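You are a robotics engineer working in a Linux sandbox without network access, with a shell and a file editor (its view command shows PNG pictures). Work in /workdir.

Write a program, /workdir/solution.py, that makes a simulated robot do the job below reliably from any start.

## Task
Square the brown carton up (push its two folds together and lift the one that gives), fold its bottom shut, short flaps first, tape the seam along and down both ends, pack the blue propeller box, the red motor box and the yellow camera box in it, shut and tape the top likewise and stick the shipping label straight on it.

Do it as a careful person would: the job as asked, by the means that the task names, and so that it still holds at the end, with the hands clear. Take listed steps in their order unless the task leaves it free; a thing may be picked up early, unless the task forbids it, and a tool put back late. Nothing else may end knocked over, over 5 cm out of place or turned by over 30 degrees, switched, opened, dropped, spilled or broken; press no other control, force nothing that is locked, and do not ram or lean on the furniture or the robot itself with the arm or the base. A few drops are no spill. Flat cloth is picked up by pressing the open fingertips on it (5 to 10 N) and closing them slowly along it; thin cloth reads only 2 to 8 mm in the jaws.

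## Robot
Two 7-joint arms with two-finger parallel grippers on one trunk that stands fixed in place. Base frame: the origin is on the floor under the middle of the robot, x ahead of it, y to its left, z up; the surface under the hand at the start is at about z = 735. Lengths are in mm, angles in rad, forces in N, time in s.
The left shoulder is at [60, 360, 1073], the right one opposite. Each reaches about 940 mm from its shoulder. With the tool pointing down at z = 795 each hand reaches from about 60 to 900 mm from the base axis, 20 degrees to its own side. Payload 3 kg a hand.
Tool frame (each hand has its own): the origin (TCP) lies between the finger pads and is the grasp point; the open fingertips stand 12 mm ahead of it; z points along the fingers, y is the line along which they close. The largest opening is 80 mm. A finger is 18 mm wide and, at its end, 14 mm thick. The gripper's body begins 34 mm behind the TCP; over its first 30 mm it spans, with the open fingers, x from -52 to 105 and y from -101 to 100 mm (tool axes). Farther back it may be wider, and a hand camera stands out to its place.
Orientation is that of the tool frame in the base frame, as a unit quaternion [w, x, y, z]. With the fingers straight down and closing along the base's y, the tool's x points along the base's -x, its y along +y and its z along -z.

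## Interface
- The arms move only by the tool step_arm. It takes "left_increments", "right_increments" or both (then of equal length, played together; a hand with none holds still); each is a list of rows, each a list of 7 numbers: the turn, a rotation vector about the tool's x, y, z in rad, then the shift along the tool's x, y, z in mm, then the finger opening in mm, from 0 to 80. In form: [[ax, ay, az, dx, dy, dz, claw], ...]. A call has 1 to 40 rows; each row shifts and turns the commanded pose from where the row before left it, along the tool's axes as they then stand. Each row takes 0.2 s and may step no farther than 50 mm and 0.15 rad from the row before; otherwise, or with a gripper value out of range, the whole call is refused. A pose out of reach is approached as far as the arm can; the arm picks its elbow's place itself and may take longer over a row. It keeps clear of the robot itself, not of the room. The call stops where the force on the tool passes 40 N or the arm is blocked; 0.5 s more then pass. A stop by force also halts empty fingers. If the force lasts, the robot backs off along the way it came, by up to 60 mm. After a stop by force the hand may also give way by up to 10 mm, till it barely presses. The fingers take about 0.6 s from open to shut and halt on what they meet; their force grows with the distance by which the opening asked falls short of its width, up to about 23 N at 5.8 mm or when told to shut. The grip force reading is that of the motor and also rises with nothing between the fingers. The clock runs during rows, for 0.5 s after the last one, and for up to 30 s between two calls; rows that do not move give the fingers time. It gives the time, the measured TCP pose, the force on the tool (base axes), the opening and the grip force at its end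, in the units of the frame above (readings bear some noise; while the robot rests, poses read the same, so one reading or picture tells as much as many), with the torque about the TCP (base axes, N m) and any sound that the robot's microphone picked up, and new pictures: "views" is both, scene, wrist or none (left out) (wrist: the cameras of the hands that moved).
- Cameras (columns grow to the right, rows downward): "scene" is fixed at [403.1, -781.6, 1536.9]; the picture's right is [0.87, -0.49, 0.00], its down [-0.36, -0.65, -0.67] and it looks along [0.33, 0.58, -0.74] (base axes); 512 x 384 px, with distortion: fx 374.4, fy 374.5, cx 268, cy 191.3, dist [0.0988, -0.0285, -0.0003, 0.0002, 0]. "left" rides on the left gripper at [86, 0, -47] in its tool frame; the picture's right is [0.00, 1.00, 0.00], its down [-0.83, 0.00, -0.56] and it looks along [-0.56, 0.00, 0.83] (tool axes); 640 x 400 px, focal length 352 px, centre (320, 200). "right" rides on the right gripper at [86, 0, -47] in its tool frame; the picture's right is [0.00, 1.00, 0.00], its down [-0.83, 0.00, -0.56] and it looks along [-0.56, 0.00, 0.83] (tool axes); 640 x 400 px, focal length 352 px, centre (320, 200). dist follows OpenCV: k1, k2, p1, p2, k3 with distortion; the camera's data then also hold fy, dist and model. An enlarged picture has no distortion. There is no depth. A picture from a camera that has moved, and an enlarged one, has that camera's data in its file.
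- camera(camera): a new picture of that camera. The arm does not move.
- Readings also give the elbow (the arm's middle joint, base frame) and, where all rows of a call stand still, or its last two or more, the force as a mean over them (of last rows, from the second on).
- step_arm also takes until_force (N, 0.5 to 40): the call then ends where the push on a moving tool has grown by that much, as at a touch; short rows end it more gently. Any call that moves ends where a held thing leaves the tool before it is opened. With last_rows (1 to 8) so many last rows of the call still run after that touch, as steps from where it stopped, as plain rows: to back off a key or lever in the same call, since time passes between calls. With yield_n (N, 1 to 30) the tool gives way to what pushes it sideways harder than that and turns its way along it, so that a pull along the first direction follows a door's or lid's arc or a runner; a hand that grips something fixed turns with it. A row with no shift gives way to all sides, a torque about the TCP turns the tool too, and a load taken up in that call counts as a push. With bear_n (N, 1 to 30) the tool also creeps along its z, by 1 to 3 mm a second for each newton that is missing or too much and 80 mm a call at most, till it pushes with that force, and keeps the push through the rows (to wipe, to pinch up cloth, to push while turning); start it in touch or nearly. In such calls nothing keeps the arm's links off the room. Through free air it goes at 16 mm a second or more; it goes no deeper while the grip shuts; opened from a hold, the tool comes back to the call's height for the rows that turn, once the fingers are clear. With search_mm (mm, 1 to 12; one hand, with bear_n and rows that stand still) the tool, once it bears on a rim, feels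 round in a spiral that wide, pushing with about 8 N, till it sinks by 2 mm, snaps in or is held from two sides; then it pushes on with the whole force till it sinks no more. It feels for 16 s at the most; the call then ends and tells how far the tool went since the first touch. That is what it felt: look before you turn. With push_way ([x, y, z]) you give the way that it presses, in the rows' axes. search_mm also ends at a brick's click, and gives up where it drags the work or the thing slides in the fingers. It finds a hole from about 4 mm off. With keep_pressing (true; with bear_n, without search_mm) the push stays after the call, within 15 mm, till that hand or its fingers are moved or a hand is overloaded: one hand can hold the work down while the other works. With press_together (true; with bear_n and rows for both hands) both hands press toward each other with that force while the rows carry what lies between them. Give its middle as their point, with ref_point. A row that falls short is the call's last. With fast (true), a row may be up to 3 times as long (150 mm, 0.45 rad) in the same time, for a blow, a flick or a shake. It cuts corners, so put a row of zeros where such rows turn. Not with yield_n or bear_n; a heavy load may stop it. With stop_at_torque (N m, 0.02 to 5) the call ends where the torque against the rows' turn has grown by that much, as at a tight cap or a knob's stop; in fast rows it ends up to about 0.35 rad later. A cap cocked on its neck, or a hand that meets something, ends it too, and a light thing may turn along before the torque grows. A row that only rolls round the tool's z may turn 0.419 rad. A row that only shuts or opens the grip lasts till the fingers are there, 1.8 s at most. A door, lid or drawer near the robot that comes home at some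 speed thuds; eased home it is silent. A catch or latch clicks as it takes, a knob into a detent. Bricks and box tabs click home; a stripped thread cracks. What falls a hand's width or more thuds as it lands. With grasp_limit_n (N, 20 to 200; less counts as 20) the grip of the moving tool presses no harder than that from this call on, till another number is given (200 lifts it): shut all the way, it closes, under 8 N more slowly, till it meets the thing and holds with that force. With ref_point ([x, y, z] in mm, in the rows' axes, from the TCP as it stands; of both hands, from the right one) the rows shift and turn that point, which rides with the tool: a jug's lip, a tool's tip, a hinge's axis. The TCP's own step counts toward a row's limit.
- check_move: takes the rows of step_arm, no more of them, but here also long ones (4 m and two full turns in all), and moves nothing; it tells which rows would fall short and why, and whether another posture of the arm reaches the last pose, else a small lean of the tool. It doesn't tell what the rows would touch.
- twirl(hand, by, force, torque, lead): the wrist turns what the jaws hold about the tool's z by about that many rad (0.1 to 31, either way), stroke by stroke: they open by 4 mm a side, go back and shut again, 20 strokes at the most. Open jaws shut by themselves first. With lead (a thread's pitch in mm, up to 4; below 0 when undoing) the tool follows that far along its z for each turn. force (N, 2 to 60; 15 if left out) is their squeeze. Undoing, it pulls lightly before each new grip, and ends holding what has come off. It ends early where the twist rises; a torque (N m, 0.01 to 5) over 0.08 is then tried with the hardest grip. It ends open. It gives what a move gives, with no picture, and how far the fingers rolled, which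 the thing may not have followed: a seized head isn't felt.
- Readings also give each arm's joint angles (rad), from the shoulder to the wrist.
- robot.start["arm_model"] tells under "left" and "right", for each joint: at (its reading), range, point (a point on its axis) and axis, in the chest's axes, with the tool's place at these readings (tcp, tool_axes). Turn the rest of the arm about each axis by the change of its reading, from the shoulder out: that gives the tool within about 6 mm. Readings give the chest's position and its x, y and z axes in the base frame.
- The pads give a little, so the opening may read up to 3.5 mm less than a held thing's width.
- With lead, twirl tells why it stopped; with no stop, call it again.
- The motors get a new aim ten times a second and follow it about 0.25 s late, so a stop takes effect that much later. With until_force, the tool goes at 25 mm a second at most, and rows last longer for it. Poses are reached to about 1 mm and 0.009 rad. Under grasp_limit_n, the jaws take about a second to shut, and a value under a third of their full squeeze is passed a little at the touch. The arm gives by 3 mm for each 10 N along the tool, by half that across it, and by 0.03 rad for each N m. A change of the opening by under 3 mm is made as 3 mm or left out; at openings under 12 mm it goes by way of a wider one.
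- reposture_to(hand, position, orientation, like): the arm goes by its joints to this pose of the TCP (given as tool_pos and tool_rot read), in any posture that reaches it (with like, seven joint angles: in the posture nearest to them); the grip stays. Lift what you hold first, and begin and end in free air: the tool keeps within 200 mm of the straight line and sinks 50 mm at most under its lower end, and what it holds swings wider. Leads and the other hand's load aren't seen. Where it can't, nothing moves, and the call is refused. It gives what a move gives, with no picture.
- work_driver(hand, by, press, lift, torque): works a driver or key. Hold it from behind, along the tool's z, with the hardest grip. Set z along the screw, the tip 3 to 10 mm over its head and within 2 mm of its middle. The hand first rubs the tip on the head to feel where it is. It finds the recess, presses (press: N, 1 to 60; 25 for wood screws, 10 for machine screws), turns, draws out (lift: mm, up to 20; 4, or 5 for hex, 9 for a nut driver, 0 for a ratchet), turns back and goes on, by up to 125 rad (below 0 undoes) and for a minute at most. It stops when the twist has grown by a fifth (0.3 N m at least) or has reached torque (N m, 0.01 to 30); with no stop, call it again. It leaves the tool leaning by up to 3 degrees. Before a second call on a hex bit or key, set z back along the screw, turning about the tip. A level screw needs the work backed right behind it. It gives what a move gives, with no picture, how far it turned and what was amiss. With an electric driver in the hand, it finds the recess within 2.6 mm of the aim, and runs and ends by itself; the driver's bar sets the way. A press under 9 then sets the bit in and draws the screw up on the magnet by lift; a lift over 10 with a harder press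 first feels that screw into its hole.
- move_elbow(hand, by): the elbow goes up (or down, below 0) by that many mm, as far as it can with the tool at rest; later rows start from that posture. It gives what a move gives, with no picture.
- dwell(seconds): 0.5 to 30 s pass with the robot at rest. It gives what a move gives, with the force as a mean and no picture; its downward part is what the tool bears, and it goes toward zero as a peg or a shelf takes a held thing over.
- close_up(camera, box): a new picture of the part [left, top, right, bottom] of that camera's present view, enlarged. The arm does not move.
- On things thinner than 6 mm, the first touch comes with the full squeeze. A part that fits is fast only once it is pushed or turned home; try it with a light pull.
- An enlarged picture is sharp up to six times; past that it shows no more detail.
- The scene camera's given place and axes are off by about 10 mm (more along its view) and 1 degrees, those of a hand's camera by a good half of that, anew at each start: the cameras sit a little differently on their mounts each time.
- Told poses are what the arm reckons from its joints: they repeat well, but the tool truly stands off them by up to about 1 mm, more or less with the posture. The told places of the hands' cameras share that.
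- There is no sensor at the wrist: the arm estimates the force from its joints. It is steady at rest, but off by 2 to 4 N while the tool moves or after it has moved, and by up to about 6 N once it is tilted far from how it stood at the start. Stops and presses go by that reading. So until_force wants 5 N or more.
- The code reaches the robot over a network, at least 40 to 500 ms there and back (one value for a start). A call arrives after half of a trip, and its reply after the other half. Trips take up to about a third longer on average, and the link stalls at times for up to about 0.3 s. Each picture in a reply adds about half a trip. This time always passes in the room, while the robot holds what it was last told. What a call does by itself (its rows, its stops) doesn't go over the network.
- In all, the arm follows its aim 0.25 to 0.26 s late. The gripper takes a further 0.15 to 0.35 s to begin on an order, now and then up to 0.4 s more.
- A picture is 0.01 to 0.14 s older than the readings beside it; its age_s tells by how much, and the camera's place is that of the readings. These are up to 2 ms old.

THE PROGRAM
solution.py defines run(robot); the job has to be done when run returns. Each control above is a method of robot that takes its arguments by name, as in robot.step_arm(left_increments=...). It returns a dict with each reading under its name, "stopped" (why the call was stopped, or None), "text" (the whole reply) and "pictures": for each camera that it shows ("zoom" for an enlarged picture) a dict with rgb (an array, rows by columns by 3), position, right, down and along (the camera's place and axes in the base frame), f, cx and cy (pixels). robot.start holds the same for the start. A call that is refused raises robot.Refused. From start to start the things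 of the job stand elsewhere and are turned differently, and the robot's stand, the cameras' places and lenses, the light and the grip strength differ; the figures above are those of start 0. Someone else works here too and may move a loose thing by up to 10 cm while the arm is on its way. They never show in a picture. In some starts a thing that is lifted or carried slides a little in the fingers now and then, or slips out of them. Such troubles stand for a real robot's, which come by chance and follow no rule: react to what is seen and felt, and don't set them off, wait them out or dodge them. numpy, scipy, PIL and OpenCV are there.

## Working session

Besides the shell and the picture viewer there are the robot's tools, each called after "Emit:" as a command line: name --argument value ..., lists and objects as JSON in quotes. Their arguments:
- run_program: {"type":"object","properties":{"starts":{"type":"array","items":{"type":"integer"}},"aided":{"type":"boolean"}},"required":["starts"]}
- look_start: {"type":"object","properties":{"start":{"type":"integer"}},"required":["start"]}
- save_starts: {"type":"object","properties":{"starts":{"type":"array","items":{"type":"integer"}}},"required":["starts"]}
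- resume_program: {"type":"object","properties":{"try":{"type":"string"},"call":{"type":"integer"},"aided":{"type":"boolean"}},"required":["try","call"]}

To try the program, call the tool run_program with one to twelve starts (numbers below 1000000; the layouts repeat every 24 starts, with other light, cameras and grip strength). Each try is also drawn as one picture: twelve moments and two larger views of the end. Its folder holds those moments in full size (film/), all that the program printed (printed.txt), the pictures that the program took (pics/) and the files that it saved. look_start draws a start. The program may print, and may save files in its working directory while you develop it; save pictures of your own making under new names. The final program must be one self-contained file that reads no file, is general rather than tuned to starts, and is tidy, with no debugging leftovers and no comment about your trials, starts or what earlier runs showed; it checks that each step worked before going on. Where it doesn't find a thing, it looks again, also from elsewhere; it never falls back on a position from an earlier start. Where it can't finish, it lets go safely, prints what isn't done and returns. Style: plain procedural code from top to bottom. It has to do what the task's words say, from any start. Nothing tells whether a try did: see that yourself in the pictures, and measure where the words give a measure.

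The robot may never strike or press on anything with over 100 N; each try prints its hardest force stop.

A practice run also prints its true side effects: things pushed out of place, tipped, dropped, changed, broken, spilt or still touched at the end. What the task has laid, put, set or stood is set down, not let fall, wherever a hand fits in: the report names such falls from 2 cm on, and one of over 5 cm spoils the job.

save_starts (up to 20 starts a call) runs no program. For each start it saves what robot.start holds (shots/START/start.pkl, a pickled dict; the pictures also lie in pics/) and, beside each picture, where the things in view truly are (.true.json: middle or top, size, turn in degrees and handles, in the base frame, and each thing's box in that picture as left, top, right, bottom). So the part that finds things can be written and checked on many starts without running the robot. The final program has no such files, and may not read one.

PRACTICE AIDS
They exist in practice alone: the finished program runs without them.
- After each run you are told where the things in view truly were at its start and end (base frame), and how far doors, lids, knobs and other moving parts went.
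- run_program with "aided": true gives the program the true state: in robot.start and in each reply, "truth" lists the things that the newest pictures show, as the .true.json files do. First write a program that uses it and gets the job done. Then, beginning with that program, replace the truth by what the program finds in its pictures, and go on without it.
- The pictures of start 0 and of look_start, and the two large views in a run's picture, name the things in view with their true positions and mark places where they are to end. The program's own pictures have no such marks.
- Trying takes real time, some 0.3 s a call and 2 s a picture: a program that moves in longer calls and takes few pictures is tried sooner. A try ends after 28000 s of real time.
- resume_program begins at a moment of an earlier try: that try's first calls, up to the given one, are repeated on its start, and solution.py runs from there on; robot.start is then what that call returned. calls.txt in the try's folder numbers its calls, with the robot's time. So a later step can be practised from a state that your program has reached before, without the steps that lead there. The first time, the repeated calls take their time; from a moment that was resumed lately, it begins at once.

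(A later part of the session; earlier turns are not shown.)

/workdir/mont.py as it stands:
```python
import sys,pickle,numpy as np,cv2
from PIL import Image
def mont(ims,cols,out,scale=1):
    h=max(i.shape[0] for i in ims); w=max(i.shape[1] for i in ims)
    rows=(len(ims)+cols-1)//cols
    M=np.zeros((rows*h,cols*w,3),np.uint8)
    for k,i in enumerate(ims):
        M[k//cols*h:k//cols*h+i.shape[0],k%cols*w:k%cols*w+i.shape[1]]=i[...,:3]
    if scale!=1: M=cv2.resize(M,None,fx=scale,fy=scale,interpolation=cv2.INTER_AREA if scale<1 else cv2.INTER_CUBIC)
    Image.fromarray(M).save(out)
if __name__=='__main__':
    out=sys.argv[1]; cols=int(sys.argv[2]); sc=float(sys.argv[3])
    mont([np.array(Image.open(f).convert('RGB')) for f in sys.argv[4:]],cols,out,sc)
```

Emit:
run_program --starts '[70,71,72,73,74,75,76,77,78,79,80,81]'

```text
start 70: the program ran to its end; ended at 1018 s after 383 calls; force stops 0; side effects: none; picture: runs/118_start70/film.png
truly, at the start (base frame, mm): brown carton middle [705.0, -220.0, 737.0], turned -90.0 degrees; blue propeller box middle [623.0, 155.0, 750.0], turned 154.0 degrees; brown carton inside top [660.0, -220.0, 823.0], turned -90.0 degrees; red motor box middle [572.0, -21.0, 752.0], turned 67.0 degrees; yellow camera box middle [694.0, -42.0, 752.0], turned 152.0 degrees; shipping label middle [805.0, 35.0, 810.0], turned -90.0 degrees; brown carton front bottom flap middle [611.0, -220.0, 737.0], turned to 0.0 degrees (shut 90.0, open 0.0); brown carton left bottom flap middle [615.0, -185.0, 744.0], turned to 0.0 degrees (shut 90.0, open 0.0); brown carton back bottom flap middle [611.0, -390.0, 747.0], turned to 0.0 degrees (shut 90.0, open 0.0); label feeder middle [831.0, 35.0, 772.0], turned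 -90.0 degrees; brown carton right bottom flap middle [615.0, -425.0, 740.0], turned to -0.0 degrees (shut 90.0, open 0.0); brown carton left wall middle [705.0, -185.0, 744.0], turned to 2.0 degrees (shut 90.0, open 0.0); brown carton back wall middle [705.0, -390.0, 747.0], turned to 178.0 degrees (shut 90.0, open 0.0); brown carton left top flap middle [795.0, -185.0, 744.0], turned to 0.0 degrees (shut 90.0, open 0.0); brown carton front top flap middle [799.0, -220.0, 737.0], turned to 0.0 degrees (shut 90.0, open 0.0)
truly, at the end (base frame, mm): brown carton middle [656.0, -256.0, 787.0], turned -165.0 degrees; shipping label middle [617.0, -132.0, 840.0], turned -75.0 degrees; red tape gun middle [722.0, -636.0, 764.0], turned 5.0 degrees; brown carton front top flap middle [645.0, -214.0, 838.0], turned to 90.2 degrees (shut 90.0, open 0.0); brown carton right top flap middle [554.0, -192.0, 832.0], turned to 93.3 degrees (shut 90.0, open 0.0); brown carton right wall middle [513.0, -205.0, 787.0], turned to 87.7 degrees (shut 90.0, open 0.0)
truly, parts that move: brown carton front bottom flap turns from 90 (shut) to 0 (open) degrees: 0 at the start, 0 to 90.3 on the way, 90 at the end; brown carton left bottom flap turns from 90 (shut) to 0 (open) degrees: 0 at the start, 0 to 164.9 on the way, 89.7 at the end; brown carton back bottom flap turns from 90 (shut) to 0 (open) degrees: 0 at the start, -2.8 to 90.3 on the way, 90 at the end; brown carton right bottom flap turns from 90 (shut) to 0 (open) degrees: -0 at the start, -0 to 172 on the way, 89.7 at the end; brown carton left wall turns from 90 (shut) to 0 (open) degrees: 2 at the start, 2 to 92.7 on the way, 87.7 at the end; brown carton back wall turns from 90 (shut) to 0 (open) degrees: 178 at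 the start, 87.3 to 178 on the way, 92.3 at the end; brown carton left top flap turns from 90 (shut) to 0 (open) degrees: 0 at the start, 0 to 164.2 on the way, 92 at the end; brown carton front top flap turns from 90 (shut) to 0 (open) degrees: 0 at the start, -97.5 to 90.4 on the way, 90.2 at the end
The carton is packed, taped and labelled.

start 71: the program ran to its end; ended at 934 s after 346 calls; force stops 0; side effects: none; picture: runs/118_start71/film.png
truly, at the start (base frame, mm): brown carton middle [618.0, -203.0, 737.0], turned -72.0 degrees; blue propeller box middle [586.0, 126.0, 750.0], turned -121.0 degrees; brown carton inside top [576.0, -217.0, 823.0], turned -72.0 degrees; red motor box middle [646.0, 248.0, 752.0], turned -165.0 degrees; yellow camera box middle [632.0, -15.0, 752.0], turned -123.0 degrees; shipping label middle [824.0, 45.0, 810.0], turned -87.0 degrees; brown carton front bottom flap middle [529.0, -232.0, 737.0], turned to 0.0 degrees (shut 90.0, open 0.0); brown carton left bottom flap middle [522.0, -197.0, 744.0], turned to 0.0 degrees (shut 90.0, open 0.0); brown carton back bottom flap middle [580.0, -394.0, 747.0], turned to 0.0 degrees (shut 90.0, open 0.0); brown carton left wall middle [608.0, -170.0, 744.0], turned to 2.0 degrees (shut 90.0, open 0.0); brown carton back wall middle [670.0, -365.0, 747.0], turned to 178.0 degrees (shut 90.0, open 0.0); brown carton left top flap middle [693.0, -143.0, 744.0], turned to 0.0 degrees (shut 90.0, open 0.0); brown carton front top flap middle [708.0, -175.0, 737.0], turned to 0.0 degrees (shut 90.0, open 0.0); brown carton back top flap middle [759.0, -337.0, 747.0], turned to 0.0 degrees (shut 90.0, open 0.0); label feeder middle [850.0, 46.0, 772.0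], turned -87.0 degrees
truly, at the end (base frame, mm): brown carton middle [699.0, -203.0, 787.0], turned -157.0 degrees; blue propeller box middle [662.0, -127.0, 753.0], turned 112.0 degrees; red motor box middle [649.0, -91.0, 786.0], turned -67.0 degrees; yellow camera box middle [678.0, -163.0, 786.0], turned 112.0 degrees; shipping label middle [824.0, 45.0, 810.0], turned -87.0 degrees; red tape gun middle [713.0, -630.0, 764.0], turned -22.0 degrees
truly, parts that move: brown carton front bottom flap turns from 90 (shut) to 0 (open) degrees: 0 at the start, 0 to 90.3 on the way, 90 at the end; brown carton left bottom flap turns from 90 (shut) to 0 (open) degrees: 0 at the start, 0 to 164.8 on the way, 89.8 at the end; brown carton back bottom flap turns from 90 (shut) to 0 (open) degrees: 0 at the start, -2.8 to 90.3 on the way, 90 at the end; brown carton left wall turns from 90 (shut) to 0 (open) degrees: 2 at the start, 2 to 91.4 on the way, 87.7 at the end; brown carton back wall turns from 90 (shut) to 0 (open) degrees: 178 at the start, 88.6 to 178 on the way, 92.3 at the end; brown carton left top flap turns from 90 (shut) to 0 (open) degrees: 0 at the start, 0 to 163.1 on the way, 92.6 at the end; brown carton front top flap turns from 90 (shut) to 0 (open) degrees: 0 at the start, -95.5 to 90.4 on the way, 90.3 at the end; brown carton back top flap turns from 90 (shut) to 0 (open) degrees: 0 at the start, -97 to 90.4 on the way, 90.3 at the end
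Stopped, because a pose is out of reach. Not done: taping the top, sticking the label on, taking the hands away.

start 72: the program ran to its end; ended at 1112 s after 409 calls; force stops 0; side effects: none; picture: runs/118_start72/film.png
truly, at the start (base frame, mm): brown carton middle [684.0, -241.0, 737.0], turned -96.0 degrees; blue propeller box middle [612.0, -20.0, 750.0], turned -173.0 degrees; brown carton inside top [639.0, -237.0, 823.0], turned -96.0 degrees; red motor box middle [739.0, -19.0, 752.0], turned -115.0 degrees; yellow camera box middle [750.0, 112.0, 752.0], turned -165.0 degrees; shipping label middle [878.0, 0.0, 810.0], turned -126.0 degrees; brown carton back bottom flap middle [573.0, -401.0, 747.0], turned to 0.0 degrees (shut 90.0, open 0.0); brown carton back wall middle [667.0, -410.0, 747.0], turned to 178.0 degrees (shut 90.0, open 0.0); brown carton front bottom flap middle [590.0, -232.0, 737.0], turned to 0.0 degrees (shut 90.0, open 0.0); brown carton left bottom flap middle [598.0, -197.0, 744.0], turned to 0.0 degrees (shut 90.0, open 0.0); brown carton left wall middle [687.0, -206.0, 744.0], turned to 2.0 degrees (shut 90.0, open 0.0); brown carton back top flap middle [760.0, -420.0, 747.0], turned to 0.0 degrees (shut 90.0, open 0.0); brown carton front top flap middle [777.0, -251.0, 737.0], turned to 0.0 degrees (shut 90.0, open 0.0); brown carton left top flap middle [777.0, -215.0, 744.0], turned to 0.0 degrees (shut 90.0, open 0.0); label feeder middle [899.0, -15.0, 772.0], turned -126.0 degrees
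truly, at the end (base frame, mm): brown carton middle [657.0, -217.0, 787.0], turned -164.0 degrees; shipping label middle [623.0, -91.0, 840.0], turned -74.0 degrees; brown carton front top flap middle [646.0, -175.0, 838.0], turned to 90.3 degrees (shut 90.0, open 0.0); brown carton right top flap middle [555.0, -154.0, 832.0], turned to 93.4 degrees (shut 90.0, open 0.0)
truly, parts that move: brown carton back bottom flap turns from 90 (shut) to 0 (open) degrees: 0 at the start, -2.7 to 90.3 on the way, 90 at the end; brown carton back wall turns from 90 (shut) to 0 (open) degrees: 178 at the start, 88.5 to 178 on the way, 92.3 at the end; brown carton front bottom flap turns from 90 (shut) to 0 (open) degrees: 0 at the start, 0 to 90.3 on the way, 90 at the end; brown carton left bottom flap turns from 90 (shut) to 0 (open) degrees: 0 at the start, 0 to 171.5 on the way, 89.7 at the end; brown carton left wall turns from 90 (shut) to 0 (open) degrees: 2 at the start, 2 to 91.5 on the way, 87.7 at the end; brown carton back top flap turns from 90 (shut) to 0 (open) degrees: 0 at the start, -95.7 to 90.4 on the way, 90.3 at the end; brown carton front top flap turns from 90 (shut) to 0 (open) degrees: 0 at the start, -96.1 to 90.4 on the way, 90.3 at the end; brown carton left top flap turns from 90 (shut) to 0 (open) degrees: 0 at the start, 0 to 162.8 on the way, 94.5 at the end
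The carton is packed, taped and labelled.

start 73: the program ran to its end; ended at 1005 s after 368 calls; force stops 0; side effects: none; picture: runs/118_start73/film.png
truly, at the start (base frame, mm): brown carton middle [757.0, -221.0, 737.0], turned -87.0 degrees; blue propeller box middle [660.0, 210.0, 750.0], turned -57.0 degrees; brown carton inside top [712.0, -223.0, 823.0], turned -87.0 degrees; red motor box middle [752.0, 32.0, 752.0], turned -54.0 degrees; yellow camera box middle [621.0, -5.0, 752.0], turned -22.0 degrees; shipping label middle [793.0, 194.0, 810.0], turned -119.0 degrees; label feeder middle [815.0, 181.0, 772.0], turned -119.0 degrees; brown carton front bottom flap middle [663.0, -225.0, 737.0], turned to 0.0 degrees (shut 90.0, open 0.0); brown carton left bottom flap middle [665.0, -190.0, 744.0], turned to 0.0 degrees (shut 90.0, open 0.0); brown carton back bottom flap middle [671.0, -395.0, 747.0], turned to 0.0 degrees (shut 90.0, open 0.0); brown carton right bottom flap middle [676.0, -430.0, 740.0], turned to -0.0 degrees (shut 90.0, open 0.0); brown carton left wall middle [755.0, -186.0, 744.0], turned to 2.0 degrees (shut 90.0, open 0.0); brown carton back wall middle [764.0, -391.0, 747.0], turned to 178.0 degrees (shut 90.0, open 0.0)
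truly, at the end (base frame, mm): brown carton middle [685.0, -213.0, 787.0], turned -172.0 degrees; shipping label middle [662.0, -83.0, 840.0], turned -83.0 degrees; red tape gun middle [779.0, -617.0, 764.0], turned -12.0 degrees
truly, parts that move: brown carton front bottom flap turns from 90 (shut) to 0 (open) degrees: 0 at the start, 0 to 90.3 on the way, 90 at the end; brown carton left bottom flap turns from 90 (shut) to 0 (open) degrees: 0 at the start, 0 to 165.9 on the way, 89.7 at the end; brown carton back bottom flap turns from 90 (shut) to 0 (open) degrees: 0 at the start, -2.7 to 90.3 on the way, 90 at the end; brown carton right bottom flap turns from 90 (shut) to 0 (open) degrees: -0 at the start, -0 to 172 on the way, 89.7 at the end; brown carton left wall turns from 90 (shut) to 0 (open) degrees: 2 at the start, 2 to 91.8 on the way, 87.7 at the end; brown carton back wall turns from 90 (shut) to 0 (open) degrees: 178 at the start, 88.2 to 178 on the way, 92.3 at the end; brown carton back top flap turns from 90 (shut) to 0 (open) degrees: 0 at the start, -96.2 to 90.4 on the way, 90.4 at the end; brown carton front top flap turns from 90 (shut) to 0 (open) degrees: 0 at the start, -96.3 to 90.4 on the way, 90.3 at the end
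The carton is packed, taped and labelled.

start 74: the program ran to its end; ended at 885 s after 338 calls; force stops 0; side effects: none; picture: runs/118_start74/film.png
truly, at the start (base frame, mm): brown carton middle [644.0, -67.0, 737.0], turned -102.0 degrees; blue propeller box middle [605.0, 216.0, 750.0], turned -162.0 degrees; brown carton inside top [600.0, -58.0, 823.0], turned -102.0 degrees; red motor box middle [745.0, 240.0, 752.0], turned 98.0 degrees; yellow camera box middle [720.0, 127.0, 752.0], turned -100.0 degrees; shipping label middle [827.0, 158.0, 810.0], turned -86.0 degrees; brown carton back wall middle [607.0, -233.0, 747.0], turned to 178.0 degrees (shut 90.0, open 0.0); brown carton back bottom flap middle [516.0, -213.0, 747.0], turned to 0.0 degrees (shut 90.0, open 0.0); brown carton back top flap middle [699.0, -254.0, 747.0], turned to 0.0 degrees (shut 90.0, open 0.0); brown carton front bottom flap middle [552.0, -47.0, 737.0], turned to 0.0 degrees (shut 90.0, open 0.0); brown carton left wall middle [651.0, -33.0, 744.0], turned to 2.0 degrees (shut 90.0, open 0.0); brown carton left bottom flap middle [564.0, -14.0, 744.0], turned to 0.0 degrees (shut 90.0, open 0.0); brown carton front top flap middle [735.0, -88.0, 737.0], turned to 0.0 degrees (shut 90.0, open 0.0); brown carton left top flap middle [739.0, -52.0, 744.0], turned to 0.0 degrees (shut 90.0, open 0.0); red tape gun middle [697.0, -520.0, 764.0], turned 10.0 degrees; label feeder middle [853.0, 160.0, 772.0], turned -86.0 degrees
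truly, at the end (base frame, mm): brown carton middle [637.0, -198.0, 787.0], turned -157.0 degrees; shipping label middle [579.0, -81.0, 840.0], turned -67.0 degrees; red tape gun middle [698.0, -520.0, 764.0], turned 10.0 degrees
truly, parts that move: brown carton back wall turns from 90 (shut) to 0 (open) degrees: 178 at the start, 86.9 to 178 on the way, 92.3 at the end; brown carton back bottom flap turns from 90 (shut) to 0 (open) degrees: 0 at the start, -2.8 to 90.3 on the way, 90 at the end; brown carton back top flap turns from 90 (shut) to 0 (open) degrees: 0 at the start, -96.3 to 90.4 on the way, 90.3 at the end; brown carton front bottom flap turns from 90 (shut) to 0 (open) degrees: 0 at the start, 0 to 90.3 on the way, 90 at the end; brown carton left wall turns from 90 (shut) to 0 (open) degrees: 2 at the start, 2 to 93.1 on the way, 87.7 at the end; brown carton left bottom flap turns from 90 (shut) to 0 (open) degrees: 0 at the start, 0 to 172 on the way, 89.7 at the end; brown carton front top flap turns from 90 (shut) to 0 (open) degrees: 0 at the start, -97 to 90.4 on the way, 90.2 at the end; brown carton left top flap turns from 90 (shut) to 0 (open) degrees: 0 at the start, 0 to 162.7 on the way, 92.5 at the end
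The carton is packed, taped and labelled.

start 75: the program ran to its end; ended at 993 s after 356 calls; force stops 0; side effects: none; picture: runs/118_start75/film.png
truly, at the start (base frame, mm): brown carton middle [714.0, -214.0, 737.0], turned -76.0 degrees; blue propeller box middle [715.0, 295.0, 750.0], turned -14.0 degrees; brown carton inside top [671.0, -225.0, 823.0], turned -76.0 degrees; red motor box middle [731.0, 94.0, 752.0], turned -92.0 degrees; yellow camera box middle [832.0, 205.0, 752.0], turned 123.0 degrees; shipping label middle [905.0, 75.0, 810.0], turned -80.0 degrees; brown carton front bottom flap middle [623.0, -238.0, 737.0], turned to 0.0 degrees (shut 90.0, open 0.0); brown carton left bottom flap middle [618.0, -203.0, 744.0], turned to 0.0 degrees (shut 90.0, open 0.0); brown carton back bottom flap middle [666.0, -402.0, 747.0], turned to 0.0 degrees (shut 90.0, open 0.0); brown carton left wall middle [705.0, -180.0, 744.0], turned to 2.0 degrees (shut 90.0, open 0.0); brown carton back wall middle [757.0, -379.0, 747.0], turned to 178.0 degrees (shut 90.0, open 0.0); brown carton left top flap middle [793.0, -158.0, 744.0], turned to 0.0 degrees (shut 90.0, open 0.0); brown carton front top flap middle [805.0, -191.0, 737.0], turned to 0.0 degrees (shut 90.0, open 0.0); brown carton back top flap middle [847.0, -355.0, 747.0], turned to 0.0 degrees (shut 90.0, open 0.0); label feeder middle [930.0, 79.0, 772.0], turned -80.0 degrees
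truly, at the end (base frame, mm): brown carton middle [675.0, -199.0, 787.0], turned 172.0 degrees; shipping label middle [688.0, -70.0, 840.0], turned -97.0 degrees
truly, parts that move: brown carton front bottom flap turns from 90 (shut) to 0 (open) degrees: 0 at the start, 0 to 90.3 on the way, 90 at the end; brown carton left bottom flap turns from 90 (shut) to 0 (open) degrees: 0 at the start, 0 to 167.4 on the way, 89.7 at the end; brown carton back bottom flap turns from 90 (shut) to 0 (open) degrees: 0 at the start, -2.7 to 90.3 on the way, 90 at the end; brown carton left wall turns from 90 (shut) to 0 (open) degrees: 2 at the start, 2 to 92.3 on the way, 87.7 at the end; brown carton back wall turns from 90 (shut) to 0 (open) degrees: 178 at the start, 87.7 to 178 on the way, 92.3 at the end; brown carton left top flap turns from 90 (shut) to 0 (open) degrees: 0 at the start, 0 to 161.1 on the way, 91.4 at the end; brown carton front top flap turns from 90 (shut) to 0 (open) degrees: 0 at the start, -95.7 to 90.3 on the way, 90.3 at the end; brown carton back top flap turns from 90 (shut) to 0 (open) degrees: 0 at the start, -95.8 to 90.4 on the way, 90.3 at the end
The carton is packed, taped and labelled.

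start 76: the program ran to its end; ended at 911 s after 326 calls; force stops 0; side effects: none; picture: runs/118_start76/film.png
truly, at the start (base frame, mm): brown carton middle [668.0, -87.0, 737.0], turned -97.0 degrees; blue propeller box middle [633.0, 307.0, 750.0], turned -3.0 degrees; brown carton inside top [623.0, -81.0, 823.0], turned -97.0 degrees; red motor box middle [739.0, 189.0, 752.0], turned 23.0 degrees; yellow camera box middle [583.0, 119.0, 752.0], turned 40.0 degrees; shipping label middle [889.0, 118.0, 810.0], turned -64.0 degrees; brown carton back wall middle [647.0, -255.0, 747.0], turned to 178.0 degrees (shut 90.0, open 0.0); brown carton back top flap middle [740.0, -267.0, 747.0], turned to 0.0 degrees (shut 90.0, open 0.0); brown carton back bottom flap middle [554.0, -244.0, 747.0], turned to 0.0 degrees (shut 90.0, open 0.0); brown carton left wall middle [672.0, -52.0, 744.0], turned to 2.0 degrees (shut 90.0, open 0.0); brown carton front top flap middle [761.0, -98.0, 737.0], turned to 0.0 degrees (shut 90.0, open 0.0); brown carton front bottom flap middle [575.0, -75.0, 737.0], turned to 0.0 degrees (shut 90.0, open 0.0); brown carton left top flap middle [761.0, -63.0, 744.0], turned to 0.0 degrees (shut 90.0, open 0.0); brown carton left bottom flap middle [583.0, -41.0, 744.0], turned to 0.0 degrees (shut 90.0, open 0.0); leaflet middle [1032.0, -202.0, 868.0], turned -101.0 degrees; red tape gun middle [801.0, -515.0, 764.0], turned -3.0 degrees
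truly, at the end (base frame, mm): brown carton middle [651.0, -209.0, 787.0], turned -165.0 degrees; shipping label middle [621.0, -83.0, 840.0], turned -75.0 degrees; red tape gun middle [800.0, -518.0, 764.0], turned -4.0 degrees
truly, parts that move: brown carton back wall turns from 90 (shut) to 0 (open) degrees: 178 at the start, 88.2 to 178 on the way, 92.3 at the end; brown carton back top flap turns from 90 (shut) to 0 (open) degrees: 0 at the start, -95.6 to 90.4 on the way, 90.3 at the end; brown carton back bottom flap turns from 90 (shut) to 0 (open) degrees: 0 at the start, -2.9 to 90.3 on the way, 90 at the end; brown carton left wall turns from 90 (shut) to 0 (open) degrees: 2 at the start, 2 to 91.8 on the way, 87.7 at the end; brown carton front top flap turns from 90 (shut) to 0 (open) degrees: 0 at the start, -96.6 to 90.4 on the way, 90.2 at the end; brown carton front bottom flap turns from 90 (shut) to 0 (open) degrees: 0 at the start, 0 to 90.3 on the way, 90 at the end; brown carton left top flap turns from 90 (shut) to 0 (open) degrees: 0 at the start, 0 to 162 on the way, 92.6 at the end; brown carton left bottom flap turns from 90 (shut) to 0 (open) degrees: 0 at the start, 0 to 171.8 on the way, 89.7 at the end
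The carton is packed, taped and labelled.

start 77: the program ran to its end; ended at 994 s after 363 calls; force stops 0; side effects: none; picture: runs/118_start77/film.png
truly, at the start (base frame, mm): brown carton middle [770.0, -228.0, 737.0], turned -95.0 degrees; blue propeller box middle [734.0, 2.0, 750.0], turned -73.0 degrees; brown carton inside top [725.0, -224.0, 823.0], turned -95.0 degrees; red motor box middle [630.0, 151.0, 752.0], turned -101.0 degrees; yellow camera box middle [588.0, 17.0, 752.0], turned 58.0 degrees; shipping label middle [846.0, 39.0, 810.0], turned -103.0 degrees; brown carton back bottom flap middle [660.0, -388.0, 747.0], turned to 0.0 degrees (shut 90.0, open 0.0); brown carton right bottom flap middle [661.0, -424.0, 740.0], turned to -0.0 degrees (shut 90.0, open 0.0); brown carton front bottom flap middle [676.0, -219.0, 737.0], turned to 0.0 degrees (shut 90.0, open 0.0); brown carton left bottom flap middle [684.0, -185.0, 744.0], turned to 0.0 degrees (shut 90.0, open 0.0); brown carton back wall middle [754.0, -397.0, 747.0], turned to 178.0 degrees (shut 90.0, open 0.0); label feeder middle [871.0, 33.0, 772.0], turned -103.0 degrees; brown carton left wall middle [773.0, -193.0, 744.0], turned to 2.0 degrees (shut 90.0, open 0.0); brown carton back top flap middle [847.0, -406.0, 747.0], turned to 0.0 degrees (shut 90.0, open 0.0); brown carton front top flap middle [863.0, -237.0, 737.0], turned to 0.0 degrees (shut 90.0, open 0.0); brown carton left top flap middle [863.0, -201.0, 744.0], turned to 0.0 degrees (shut 90.0, open 0.0)
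truly, at the end (base frame, mm): brown carton middle [655.0, -219.0, 787.0], turned -164.0 degrees; shipping label middle [618.0, -92.0, 840.0], turned -74.0 degrees; brown carton front top flap middle [643.0, -177.0, 838.0], turned to 90.3 degrees (shut 90.0, open 0.0); brown carton right top flap middle [552.0, -156.0, 831.0], turned to 93.6 degrees (shut 90.0, open 0.0)
truly, parts that move: brown carton back bottom flap turns from 90 (shut) to 0 (open) degrees: 0 at the start, -2.8 to 90.3 on the way, 90 at the end; brown carton right bottom flap turns from 90 (shut) to 0 (open) degrees: -0 at the start, -0 to 169.9 on the way, 89.8 at the end; brown carton front bottom flap turns from 90 (shut) to 0 (open) degrees: 0 at the start, 0 to 90.3 on the way, 90 at the end; brown carton left bottom flap turns from 90 (shut) to 0 (open) degrees: 0 at the start, 0 to 169.8 on the way, 89.7 at the end; brown carton back wall turns from 90 (shut) to 0 (open) degrees: 178 at the start, 87.7 to 178 on the way, 92.3 at the end; brown carton left wall turns from 90 (shut) to 0 (open) degrees: 2 at the start, 2 to 92.3 on the way, 87.7 at the end; brown carton back top flap turns from 90 (shut) to 0 (open) degrees: 0 at the start, -96 to 90.4 on the way, 90.3 at the end; brown carton front top flap turns from 90 (shut) to 0 (open) degrees: 0 at the start, -97.2 to 90.4 on the way, 90.3 at the end
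The carton is packed, taped and labelled.

start 78: the program ran to its end; ended at 1066 s after 366 calls; force stops 0; side effects: none; picture: runs/118_start78/film.png
truly, at the start (base frame, mm): brown carton middle [662.0, -179.0, 737.0], turned -77.0 degrees; blue propeller box middle [734.0, 244.0, 750.0], turned 18.0 degrees; brown carton inside top [619.0, -189.0, 823.0], turned -77.0 degrees; red motor box middle [624.0, 128.0, 752.0], turned 19.0 degrees; yellow camera box middle [570.0, 34.0, 752.0], turned 71.0 degrees; shipping label middle [797.0, 54.0, 810.0], turned -66.0 degrees; brown carton back bottom flap middle [609.0, -365.0, 747.0], turned to 0.0 degrees (shut 90.0, open 0.0); brown carton front bottom flap middle [571.0, -200.0, 737.0], turned to 0.0 degrees (shut 90.0, open 0.0); brown carton left bottom flap middle [567.0, -165.0, 744.0], turned to 0.0 degrees (shut 90.0, open 0.0); label feeder middle [821.0, 65.0, 772.0], turned -66.0 degrees; brown carton back wall middle [700.0, -344.0, 747.0], turned to 178.0 degrees (shut 90.0, open 0.0); brown carton left wall middle [654.0, -145.0, 744.0], turned to 2.0 degrees (shut 90.0, open 0.0); brown carton right bottom flap middle [620.0, -399.0, 740.0], turned to -0.0 degrees (shut 90.0, open 0.0); brown carton back top flap middle [792.0, -324.0, 747.0], turned to 0.0 degrees (shut 90.0, open 0.0); brown carton left top flap middle [742.0, -125.0, 744.0], turned to 0.0 degrees (shut 90.0, open 0.0); brown carton front top flap middle [754.0, -158.0, 737.0], turned to 0.0 degrees (shut 90.0, open 0.0)
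truly, at the end (base frame, mm): brown carton middle [647.0, -266.0, 787.0], turned -171.0 degrees; shipping label middle [626.0, -139.0, 840.0], turned -81.0 degrees; red tape gun middle [706.0, -563.0, 764.0], turned 7.0 degrees; brown carton front top flap middle [640.0, -224.0, 838.0], turned to 90.3 degrees (shut 90.0, open 0.0); brown carton right top flap middle [552.0, -192.0, 832.0], turned to 93.1 degrees (shut 90.0, open 0.0); brown carton right wall middle [510.0, -200.0, 787.0], turned to 87.7 degrees (shut 90.0, open 0.0)
truly, parts that move: brown carton back bottom flap turns from 90 (shut) to 0 (open) degrees: 0 at the start, -2.8 to 90.3 on the way, 90 at the end; brown carton front bottom flap turns from 90 (shut) to 0 (open) degrees: 0 at the start, 0 to 90.3 on the way, 90 at the end; brown carton left bottom flap turns from 90 (shut) to 0 (open) degrees: 0 at the start, 0 to 172 on the way, 89.7 at the end; brown carton back wall turns from 90 (shut) to 0 (open) degrees: 178 at the start, 87.8 to 178 on the way, 92.3 at the end; brown carton left wall turns from 90 (shut) to 0 (open) degrees: 2 at the start, 2 to 92.2 on the way, 87.7 at the end; brown carton right bottom flap turns from 90 (shut) to 0 (open) degrees: -0 at the start, -0 to 169.4 on the way, 89.7 at the end; brown carton back top flap turns from 90 (shut) to 0 (open) degrees: 0 at the start, -96.2 to 90.4 on the way, 90.3 at the end; brown carton left top flap turns from 90 (shut) to 0 (open) degrees: 0 at the start, 0 to 161.3 on the way, 93.1 at the end
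The carton is packed, taped and labelled.

start 79: the program ran to its end; ended at 893 s after 349 calls; force stops 0; side effects: none; picture: runs/118_start79/film.png
truly, at the start (base frame, mm): brown carton middle [761.0, -243.0, 737.0], turned -94.0 degrees; blue propeller box middle [628.0, 91.0, 750.0], turned 17.0 degrees; brown carton inside top [716.0, -239.0, 823.0], turned -94.0 degrees; red motor box middle [591.0, -53.0, 752.0], turned -67.0 degrees; yellow camera box middle [647.0, 246.0, 752.0], turned -56.0 degrees; shipping label middle [820.0, 94.0, 810.0], turned -98.0 degrees; brown carton back bottom flap middle [654.0, -405.0, 747.0], turned to 0.0 degrees (shut 90.0, open 0.0); brown carton front bottom flap middle [667.0, -235.0, 737.0], turned to 0.0 degrees (shut 90.0, open 0.0); brown carton left bottom flap middle [674.0, -201.0, 744.0], turned to 0.0 degrees (shut 90.0, open 0.0); brown carton back wall middle [748.0, -412.0, 747.0], turned to 178.0 degrees (shut 90.0, open 0.0); brown carton left wall middle [763.0, -208.0, 744.0], turned to 2.0 degrees (shut 90.0, open 0.0); brown carton back top flap middle [841.0, -419.0, 747.0], turned to 0.0 degrees (shut 90.0, open 0.0); label feeder middle [846.0, 90.0, 772.0], turned -98.0 degrees; brown carton front top flap middle [854.0, -250.0, 737.0], turned to 0.0 degrees (shut 90.0, open 0.0); brown carton left top flap middle [853.0, -215.0, 744.0], turned to 0.0 degrees (shut 90.0, open 0.0); red tape gun middle [702.0, -638.0, 764.0], turned -11.0 degrees
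truly, at the end (base frame, mm): brown carton middle [656.0, -220.0, 787.0], turned -164.0 degrees; shipping label middle [620.0, -91.0, 840.0], turned -75.0 degrees; red tape gun middle [706.0, -638.0, 764.0], turned -11.0 degrees; brown carton front top flap middle [645.0, -179.0, 838.0], turned to 90.2 degrees (shut 90.0, open 0.0); brown carton right top flap middle [554.0, -157.0, 832.0], turned to 93.0 degrees (shut 90.0, open 0.0)
truly, parts that move: brown carton back bottom flap turns from 90 (shut) to 0 (open) degrees: 0 at the start, -2.7 to 90.3 on the way, 90 at the end; brown carton front bottom flap turns from 90 (shut) to 0 (open) degrees: 0 at the start, 0 to 90.3 on the way, 90 at the end; brown carton left bottom flap turns from 90 (shut) to 0 (open) degrees: 0 at the start, 0 to 167.6 on the way, 89.7 at the end; brown carton back wall turns from 90 (shut) to 0 (open) degrees: 178 at the start, 87.2 to 178 on the way, 92.3 at the end; brown carton left wall turns from 90 (shut) to 0 (open) degrees: 2 at the start, 2 to 92.8 on the way, 87.7 at the end; brown carton back top flap turns from 90 (shut) to 0 (open) degrees: 0 at the start, -95.1 to 90.4 on the way, 90.3 at the end; brown carton front top flap turns from 90 (shut) to 0 (open) degrees: 0 at the start, -96.4 to 90.4 on the way, 90.2 at the end; brown carton left top flap turns from 90 (shut) to 0 (open) degrees: 0 at the start, 0 to 163.8 on the way, 93 at the end
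The carton is packed, taped and labelled.

start 80: the program ran to its end; ended at 830 s after 324 calls; force stops 0; side effects: none; picture: runs/118_start80/film.png
truly, at the start (base frame, mm): brown carton middle [705.0, -70.0, 737.0], turned -90.0 degrees; blue propeller box middle [747.0, 333.0, 750.0], turned 92.0 degrees; brown carton inside top [660.0, -70.0, 823.0], turned -90.0 degrees; red motor box middle [651.0, 280.0, 752.0], turned -178.0 degrees; yellow camera box middle [554.0, 326.0, 752.0], turned -17.0 degrees; shipping label middle [805.0, 185.0, 810.0], turned -90.0 degrees; brown carton back bottom flap middle [611.0, -240.0, 747.0], turned to 0.0 degrees (shut 90.0, open 0.0); brown carton right bottom flap middle [615.0, -275.0, 740.0], turned to -0.0 degrees (shut 90.0, open 0.0); brown carton front bottom flap middle [611.0, -70.0, 737.0], turned to 0.0 degrees (shut 90.0, open 0.0); brown carton back wall middle [705.0, -240.0, 747.0], turned to 178.0 degrees (shut 90.0, open 0.0); brown carton left bottom flap middle [615.0, -35.0, 744.0], turned to 0.0 degrees (shut 90.0, open 0.0); brown carton right wall middle [705.0, -275.0, 740.0], turned to 2.0 degrees (shut 90.0, open 0.0); brown carton left wall middle [705.0, -35.0, 744.0], turned to 2.0 degrees (shut 90.0, open 0.0); brown carton back top flap middle [799.0, -240.0, 747.0], turned to 0.0 degrees (shut 90.0, open 0.0); brown carton right top flap middle [795.0, -275.0, 740.0], turned to -0.0 degrees (shut 90.0, open 0.0); brown carton front top flap middle [799.0, -70.0, 737.0], turned to 0.0 degrees (shut 90.0, open 0.0)
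truly, at the end (base frame, mm): brown carton middle [655.0, -209.0, 787.0], turned -163.0 degrees; shipping label middle [622.0, -81.0, 840.0], turned -74.0 degrees; red tape gun middle [721.0, -489.0, 764.0], turned 5.0 degrees; brown carton front top flap middle [643.0, -167.0, 838.0], turned to 90.2 degrees (shut 90.0, open 0.0)
truly, parts that move: brown carton back bottom flap turns from 90 (shut) to 0 (open) degrees: 0 at the start, -2.7 to 90.3 on the way, 90 at the end; brown carton right bottom flap turns from 90 (shut) to 0 (open) degrees: -0 at the start, -0 to 172 on the way, 89.7 at the end; brown carton front bottom flap turns from 90 (shut) to 0 (open) degrees: 0 at the start, 0 to 90.3 on the way, 90 at the end; brown carton back wall turns from 90 (shut) to 0 (open) degrees: 178 at the start, 87.9 to 178 on the way, 92.3 at the end; brown carton left bottom flap turns from 90 (shut) to 0 (open) degrees: 0 at the start, 0 to 165.7 on the way, 89.7 at the end; brown carton right wall turns from 90 (shut) to 0 (open) degrees: 2 at the start, 2 to 92.1 on the way, 87.7 at the end; brown carton left wall turns from 90 (shut) to 0 (open) degrees: 2 at the start, 2 to 92.1 on the way, 87.7 at the end; brown carton back top flap turns from 90 (shut) to 0 (open) degrees: 0 at the start, -96.2 to 90.3 on the way, 90.3 at the end
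The carton is packed, taped and labelled.

start 81: the program ran to its end; ended at 898 s after 358 calls; force stops 0; side effects: none; picture: runs/118_start81/film.png
truly, at the start (base frame, mm): brown carton middle [673.0, -100.0, 737.0], turned -67.0 degrees; blue propeller box middle [635.0, 159.0, 750.0], turned -178.0 degrees; brown carton inside top [632.0, -117.0, 823.0], turned -67.0 degrees; red motor box middle [725.0, 86.0, 752.0], turned -168.0 degrees; yellow camera box middle [760.0, 256.0, 752.0], turned -148.0 degrees; shipping label middle [831.0, 68.0, 810.0], turned -101.0 degrees; brown carton front bottom flap middle [587.0, -136.0, 737.0], turned to 0.0 degrees (shut 90.0, open 0.0); brown carton left bottom flap middle [577.0, -102.0, 744.0], turned to 0.0 degrees (shut 90.0, open 0.0); brown carton back bottom flap middle [652.0, -293.0, 747.0], turned to 0.0 degrees (shut 90.0, open 0.0); brown carton left wall middle [659.0, -67.0, 744.0], turned to 2.0 degrees (shut 90.0, open 0.0); brown carton back wall middle [739.0, -256.0, 747.0], turned to 178.0 degrees (shut 90.0, open 0.0); brown carton left top flap middle [742.0, -33.0, 744.0], turned to 0.0 degrees (shut 90.0, open 0.0); brown carton front top flap middle [760.0, -63.0, 737.0], turned to 0.0 degrees (shut 90.0, open 0.0); brown carton back top flap middle [825.0, -220.0, 747.0], turned to 0.0 degrees (shut 90.0, open 0.0)
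truly, at the end (base frame, mm): brown carton middle [659.0, -221.0, 787.0], turned -164.0 degrees; shipping label middle [618.0, -97.0, 840.0], turned -74.0 degrees; brown carton front top flap middle [647.0, -179.0, 838.0], turned to 90.2 degrees (shut 90.0, open 0.0); brown carton right top flap middle [555.0, -159.0, 832.0], turned to 92.7 degrees (shut 90.0, open 0.0)
truly, parts that move: brown carton front bottom flap turns from 90 (shut) to 0 (open) degrees: 0 at the start, 0 to 90.3 on the way, 90 at the end; brown carton left bottom flap turns from 90 (shut) to 0 (open) degrees: 0 at the start, 0 to 170.7 on the way, 89.7 at the end; brown carton back bottom flap turns from 90 (shut) to 0 (open) degrees: 0 at the start, -2.8 to 90.3 on the way, 90 at the end; brown carton left wall turns from 90 (shut) to 0 (open) degrees: 2 at the start, 2 to 93.1 on the way, 87.7 at the end; brown carton back wall turns from 90 (shut) to 0 (open) degrees: 178 at the start, 86.9 to 178 on the way, 92.3 at the end; brown carton left top flap turns from 90 (shut) to 0 (open) degrees: 0 at the start, 0 to 162.8 on the way, 92 at the end; brown carton front top flap turns from 90 (shut) to 0 (open) degrees: 0 at the start, -96.9 to 90.3 on the way, 90.2 at the end; brown carton back top flap turns from 90 (shut) to 0 (open) degrees: 0 at the start, -96 to 90.4 on the way, 90.3 at the end
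The carton is packed, taped and labelled.
```

```bash
cd /workdir; ls runs/118_start71/film; tail -32 runs/118_start71/calls.txt | cut -c1-200; python3 -c "
from PIL import Image; print(Image.open('runs/118_start71/film.png').size)"
```

```text
00_0s.png
01_38s.png
02_94s.png
03_126s.png
04_164s.png
05_206s.png
06_300s.png
07_376s.png
08_473s.png
09_585s.png
10_815s.png
11_934s.png
314 866.4 s camera
315 870.0 s step_arm
316 870.2 s camera
317 875.5 s step_arm
318 876.4 s step_arm
319 879.0 s reposture_to
320 879.2 s camera
321 883.5 s step_arm
322 886.4 s step_arm
323 888.4 s step_arm
324 888.5 s camera
325 894.6 s step_arm
326 894.8 s camera
327 898.3 s step_arm
328 898.5 s camera
329 901.5 s step_arm
330 903.9 s step_arm
331 905.8 s step_arm
332 907.1 s step_arm
333 910.8 s step_arm
334 912.1 s step_arm
335 913.4 s step_arm
336 917.9 s step_arm
337 918.9 s step_arm
338 920.8 s step_arm
339 922.5 s step_arm
340 923.8 s step_arm
341 926.7 s step_arm
342 928.4 s step_arm
343 932.5 s step_arm
344 933.4 s step_arm
345 934.3 s step_arm
(1280, 1000)
```

View /workdir/runs/118_start71/film.png

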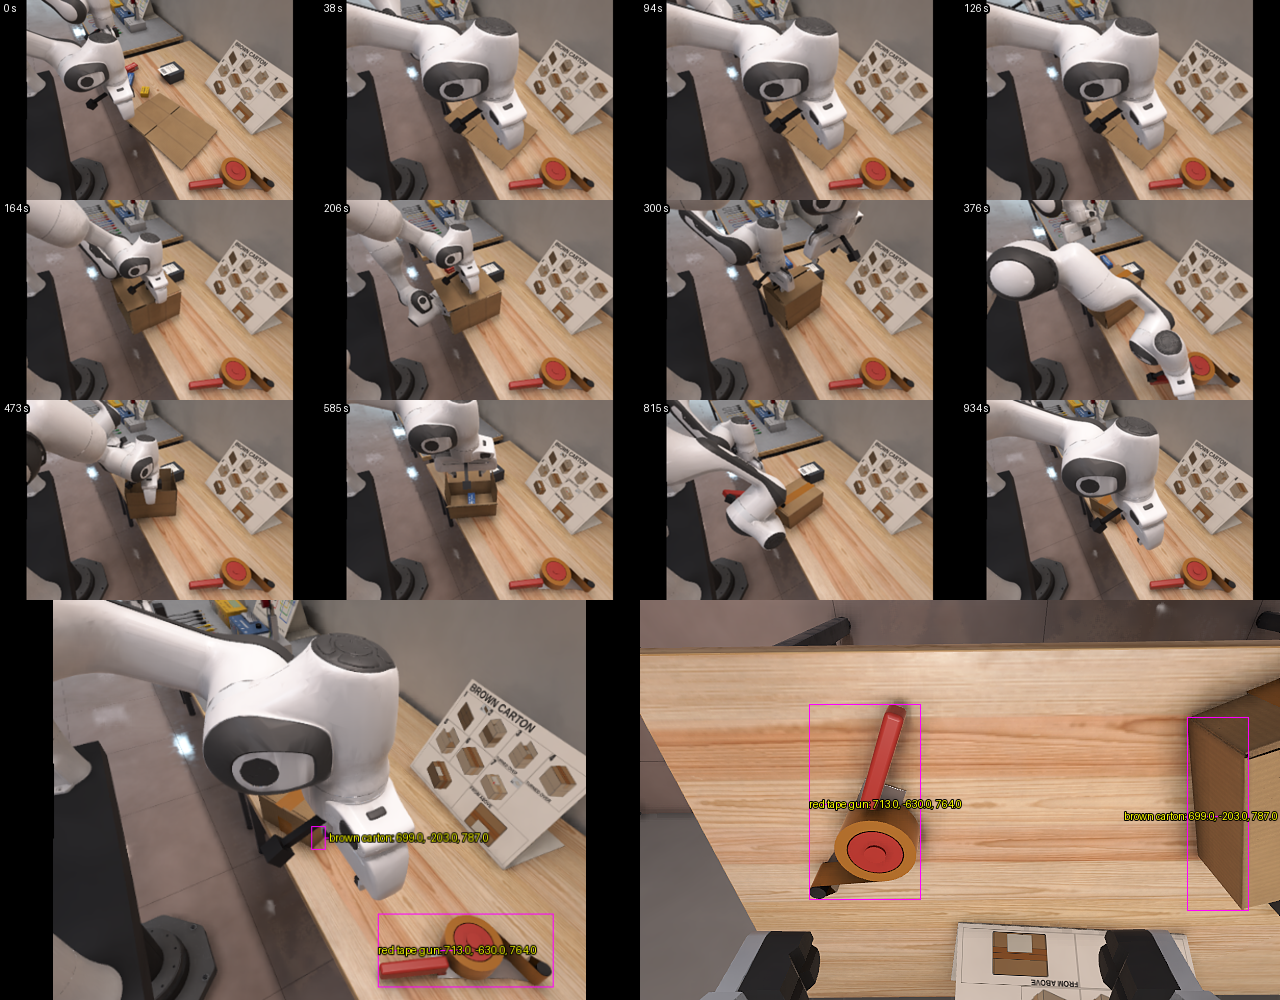

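```bash
cd /workdir && ls runs/118_start71/pics | tail -24 | grep png; sed -n 280,313p runs/118_start71/calls.txt | awk '{printf "%s:%s:%s ",$1,$2,$4}'; cd runs/118_start71/pics; python3 ../../../mont.py ../../../v/m.png 3 0.8 $(ls *.png | tail -9)
```

```text
324_right.png
327_right.png
329_right.png
356_right.png
357_right.png
360_right.png
362_right.png
364_right.png
368_right.png
372_right.png
374_right.png
376_right.png
280:775.6:step_arm 281:775.8:camera 282:778.9:step_arm 283:779.1:camera 284:781.8:step_arm 285:784.1:step_arm 286:786.0:step_arm 287:787.5:step_arm 288:793.5:step_arm 289:796.6:step_arm 290:800.1:step_arm 291:801.0:step_arm 292:801.9:step_arm 293:803.8:step_arm 294:806.7:step_arm 295:815.4:step_arm 296:816.7:step_arm 297:820.4:step_arm 298:822.1:step_arm 299:828.2:step_arm 300:829.9:step_arm 301:832.4:step_arm 302:836.2:step_arm 303:840.7:step_arm 304:842.6:step_arm 305:845.3:step_arm 306:846.6:step_arm 307:851.5:step_arm 308:852.4:step_arm 309:852.6:camera 310:855.4:camera 311:859.9:step_arm 312:860.0:camera 313:866.2:step_arm 
```

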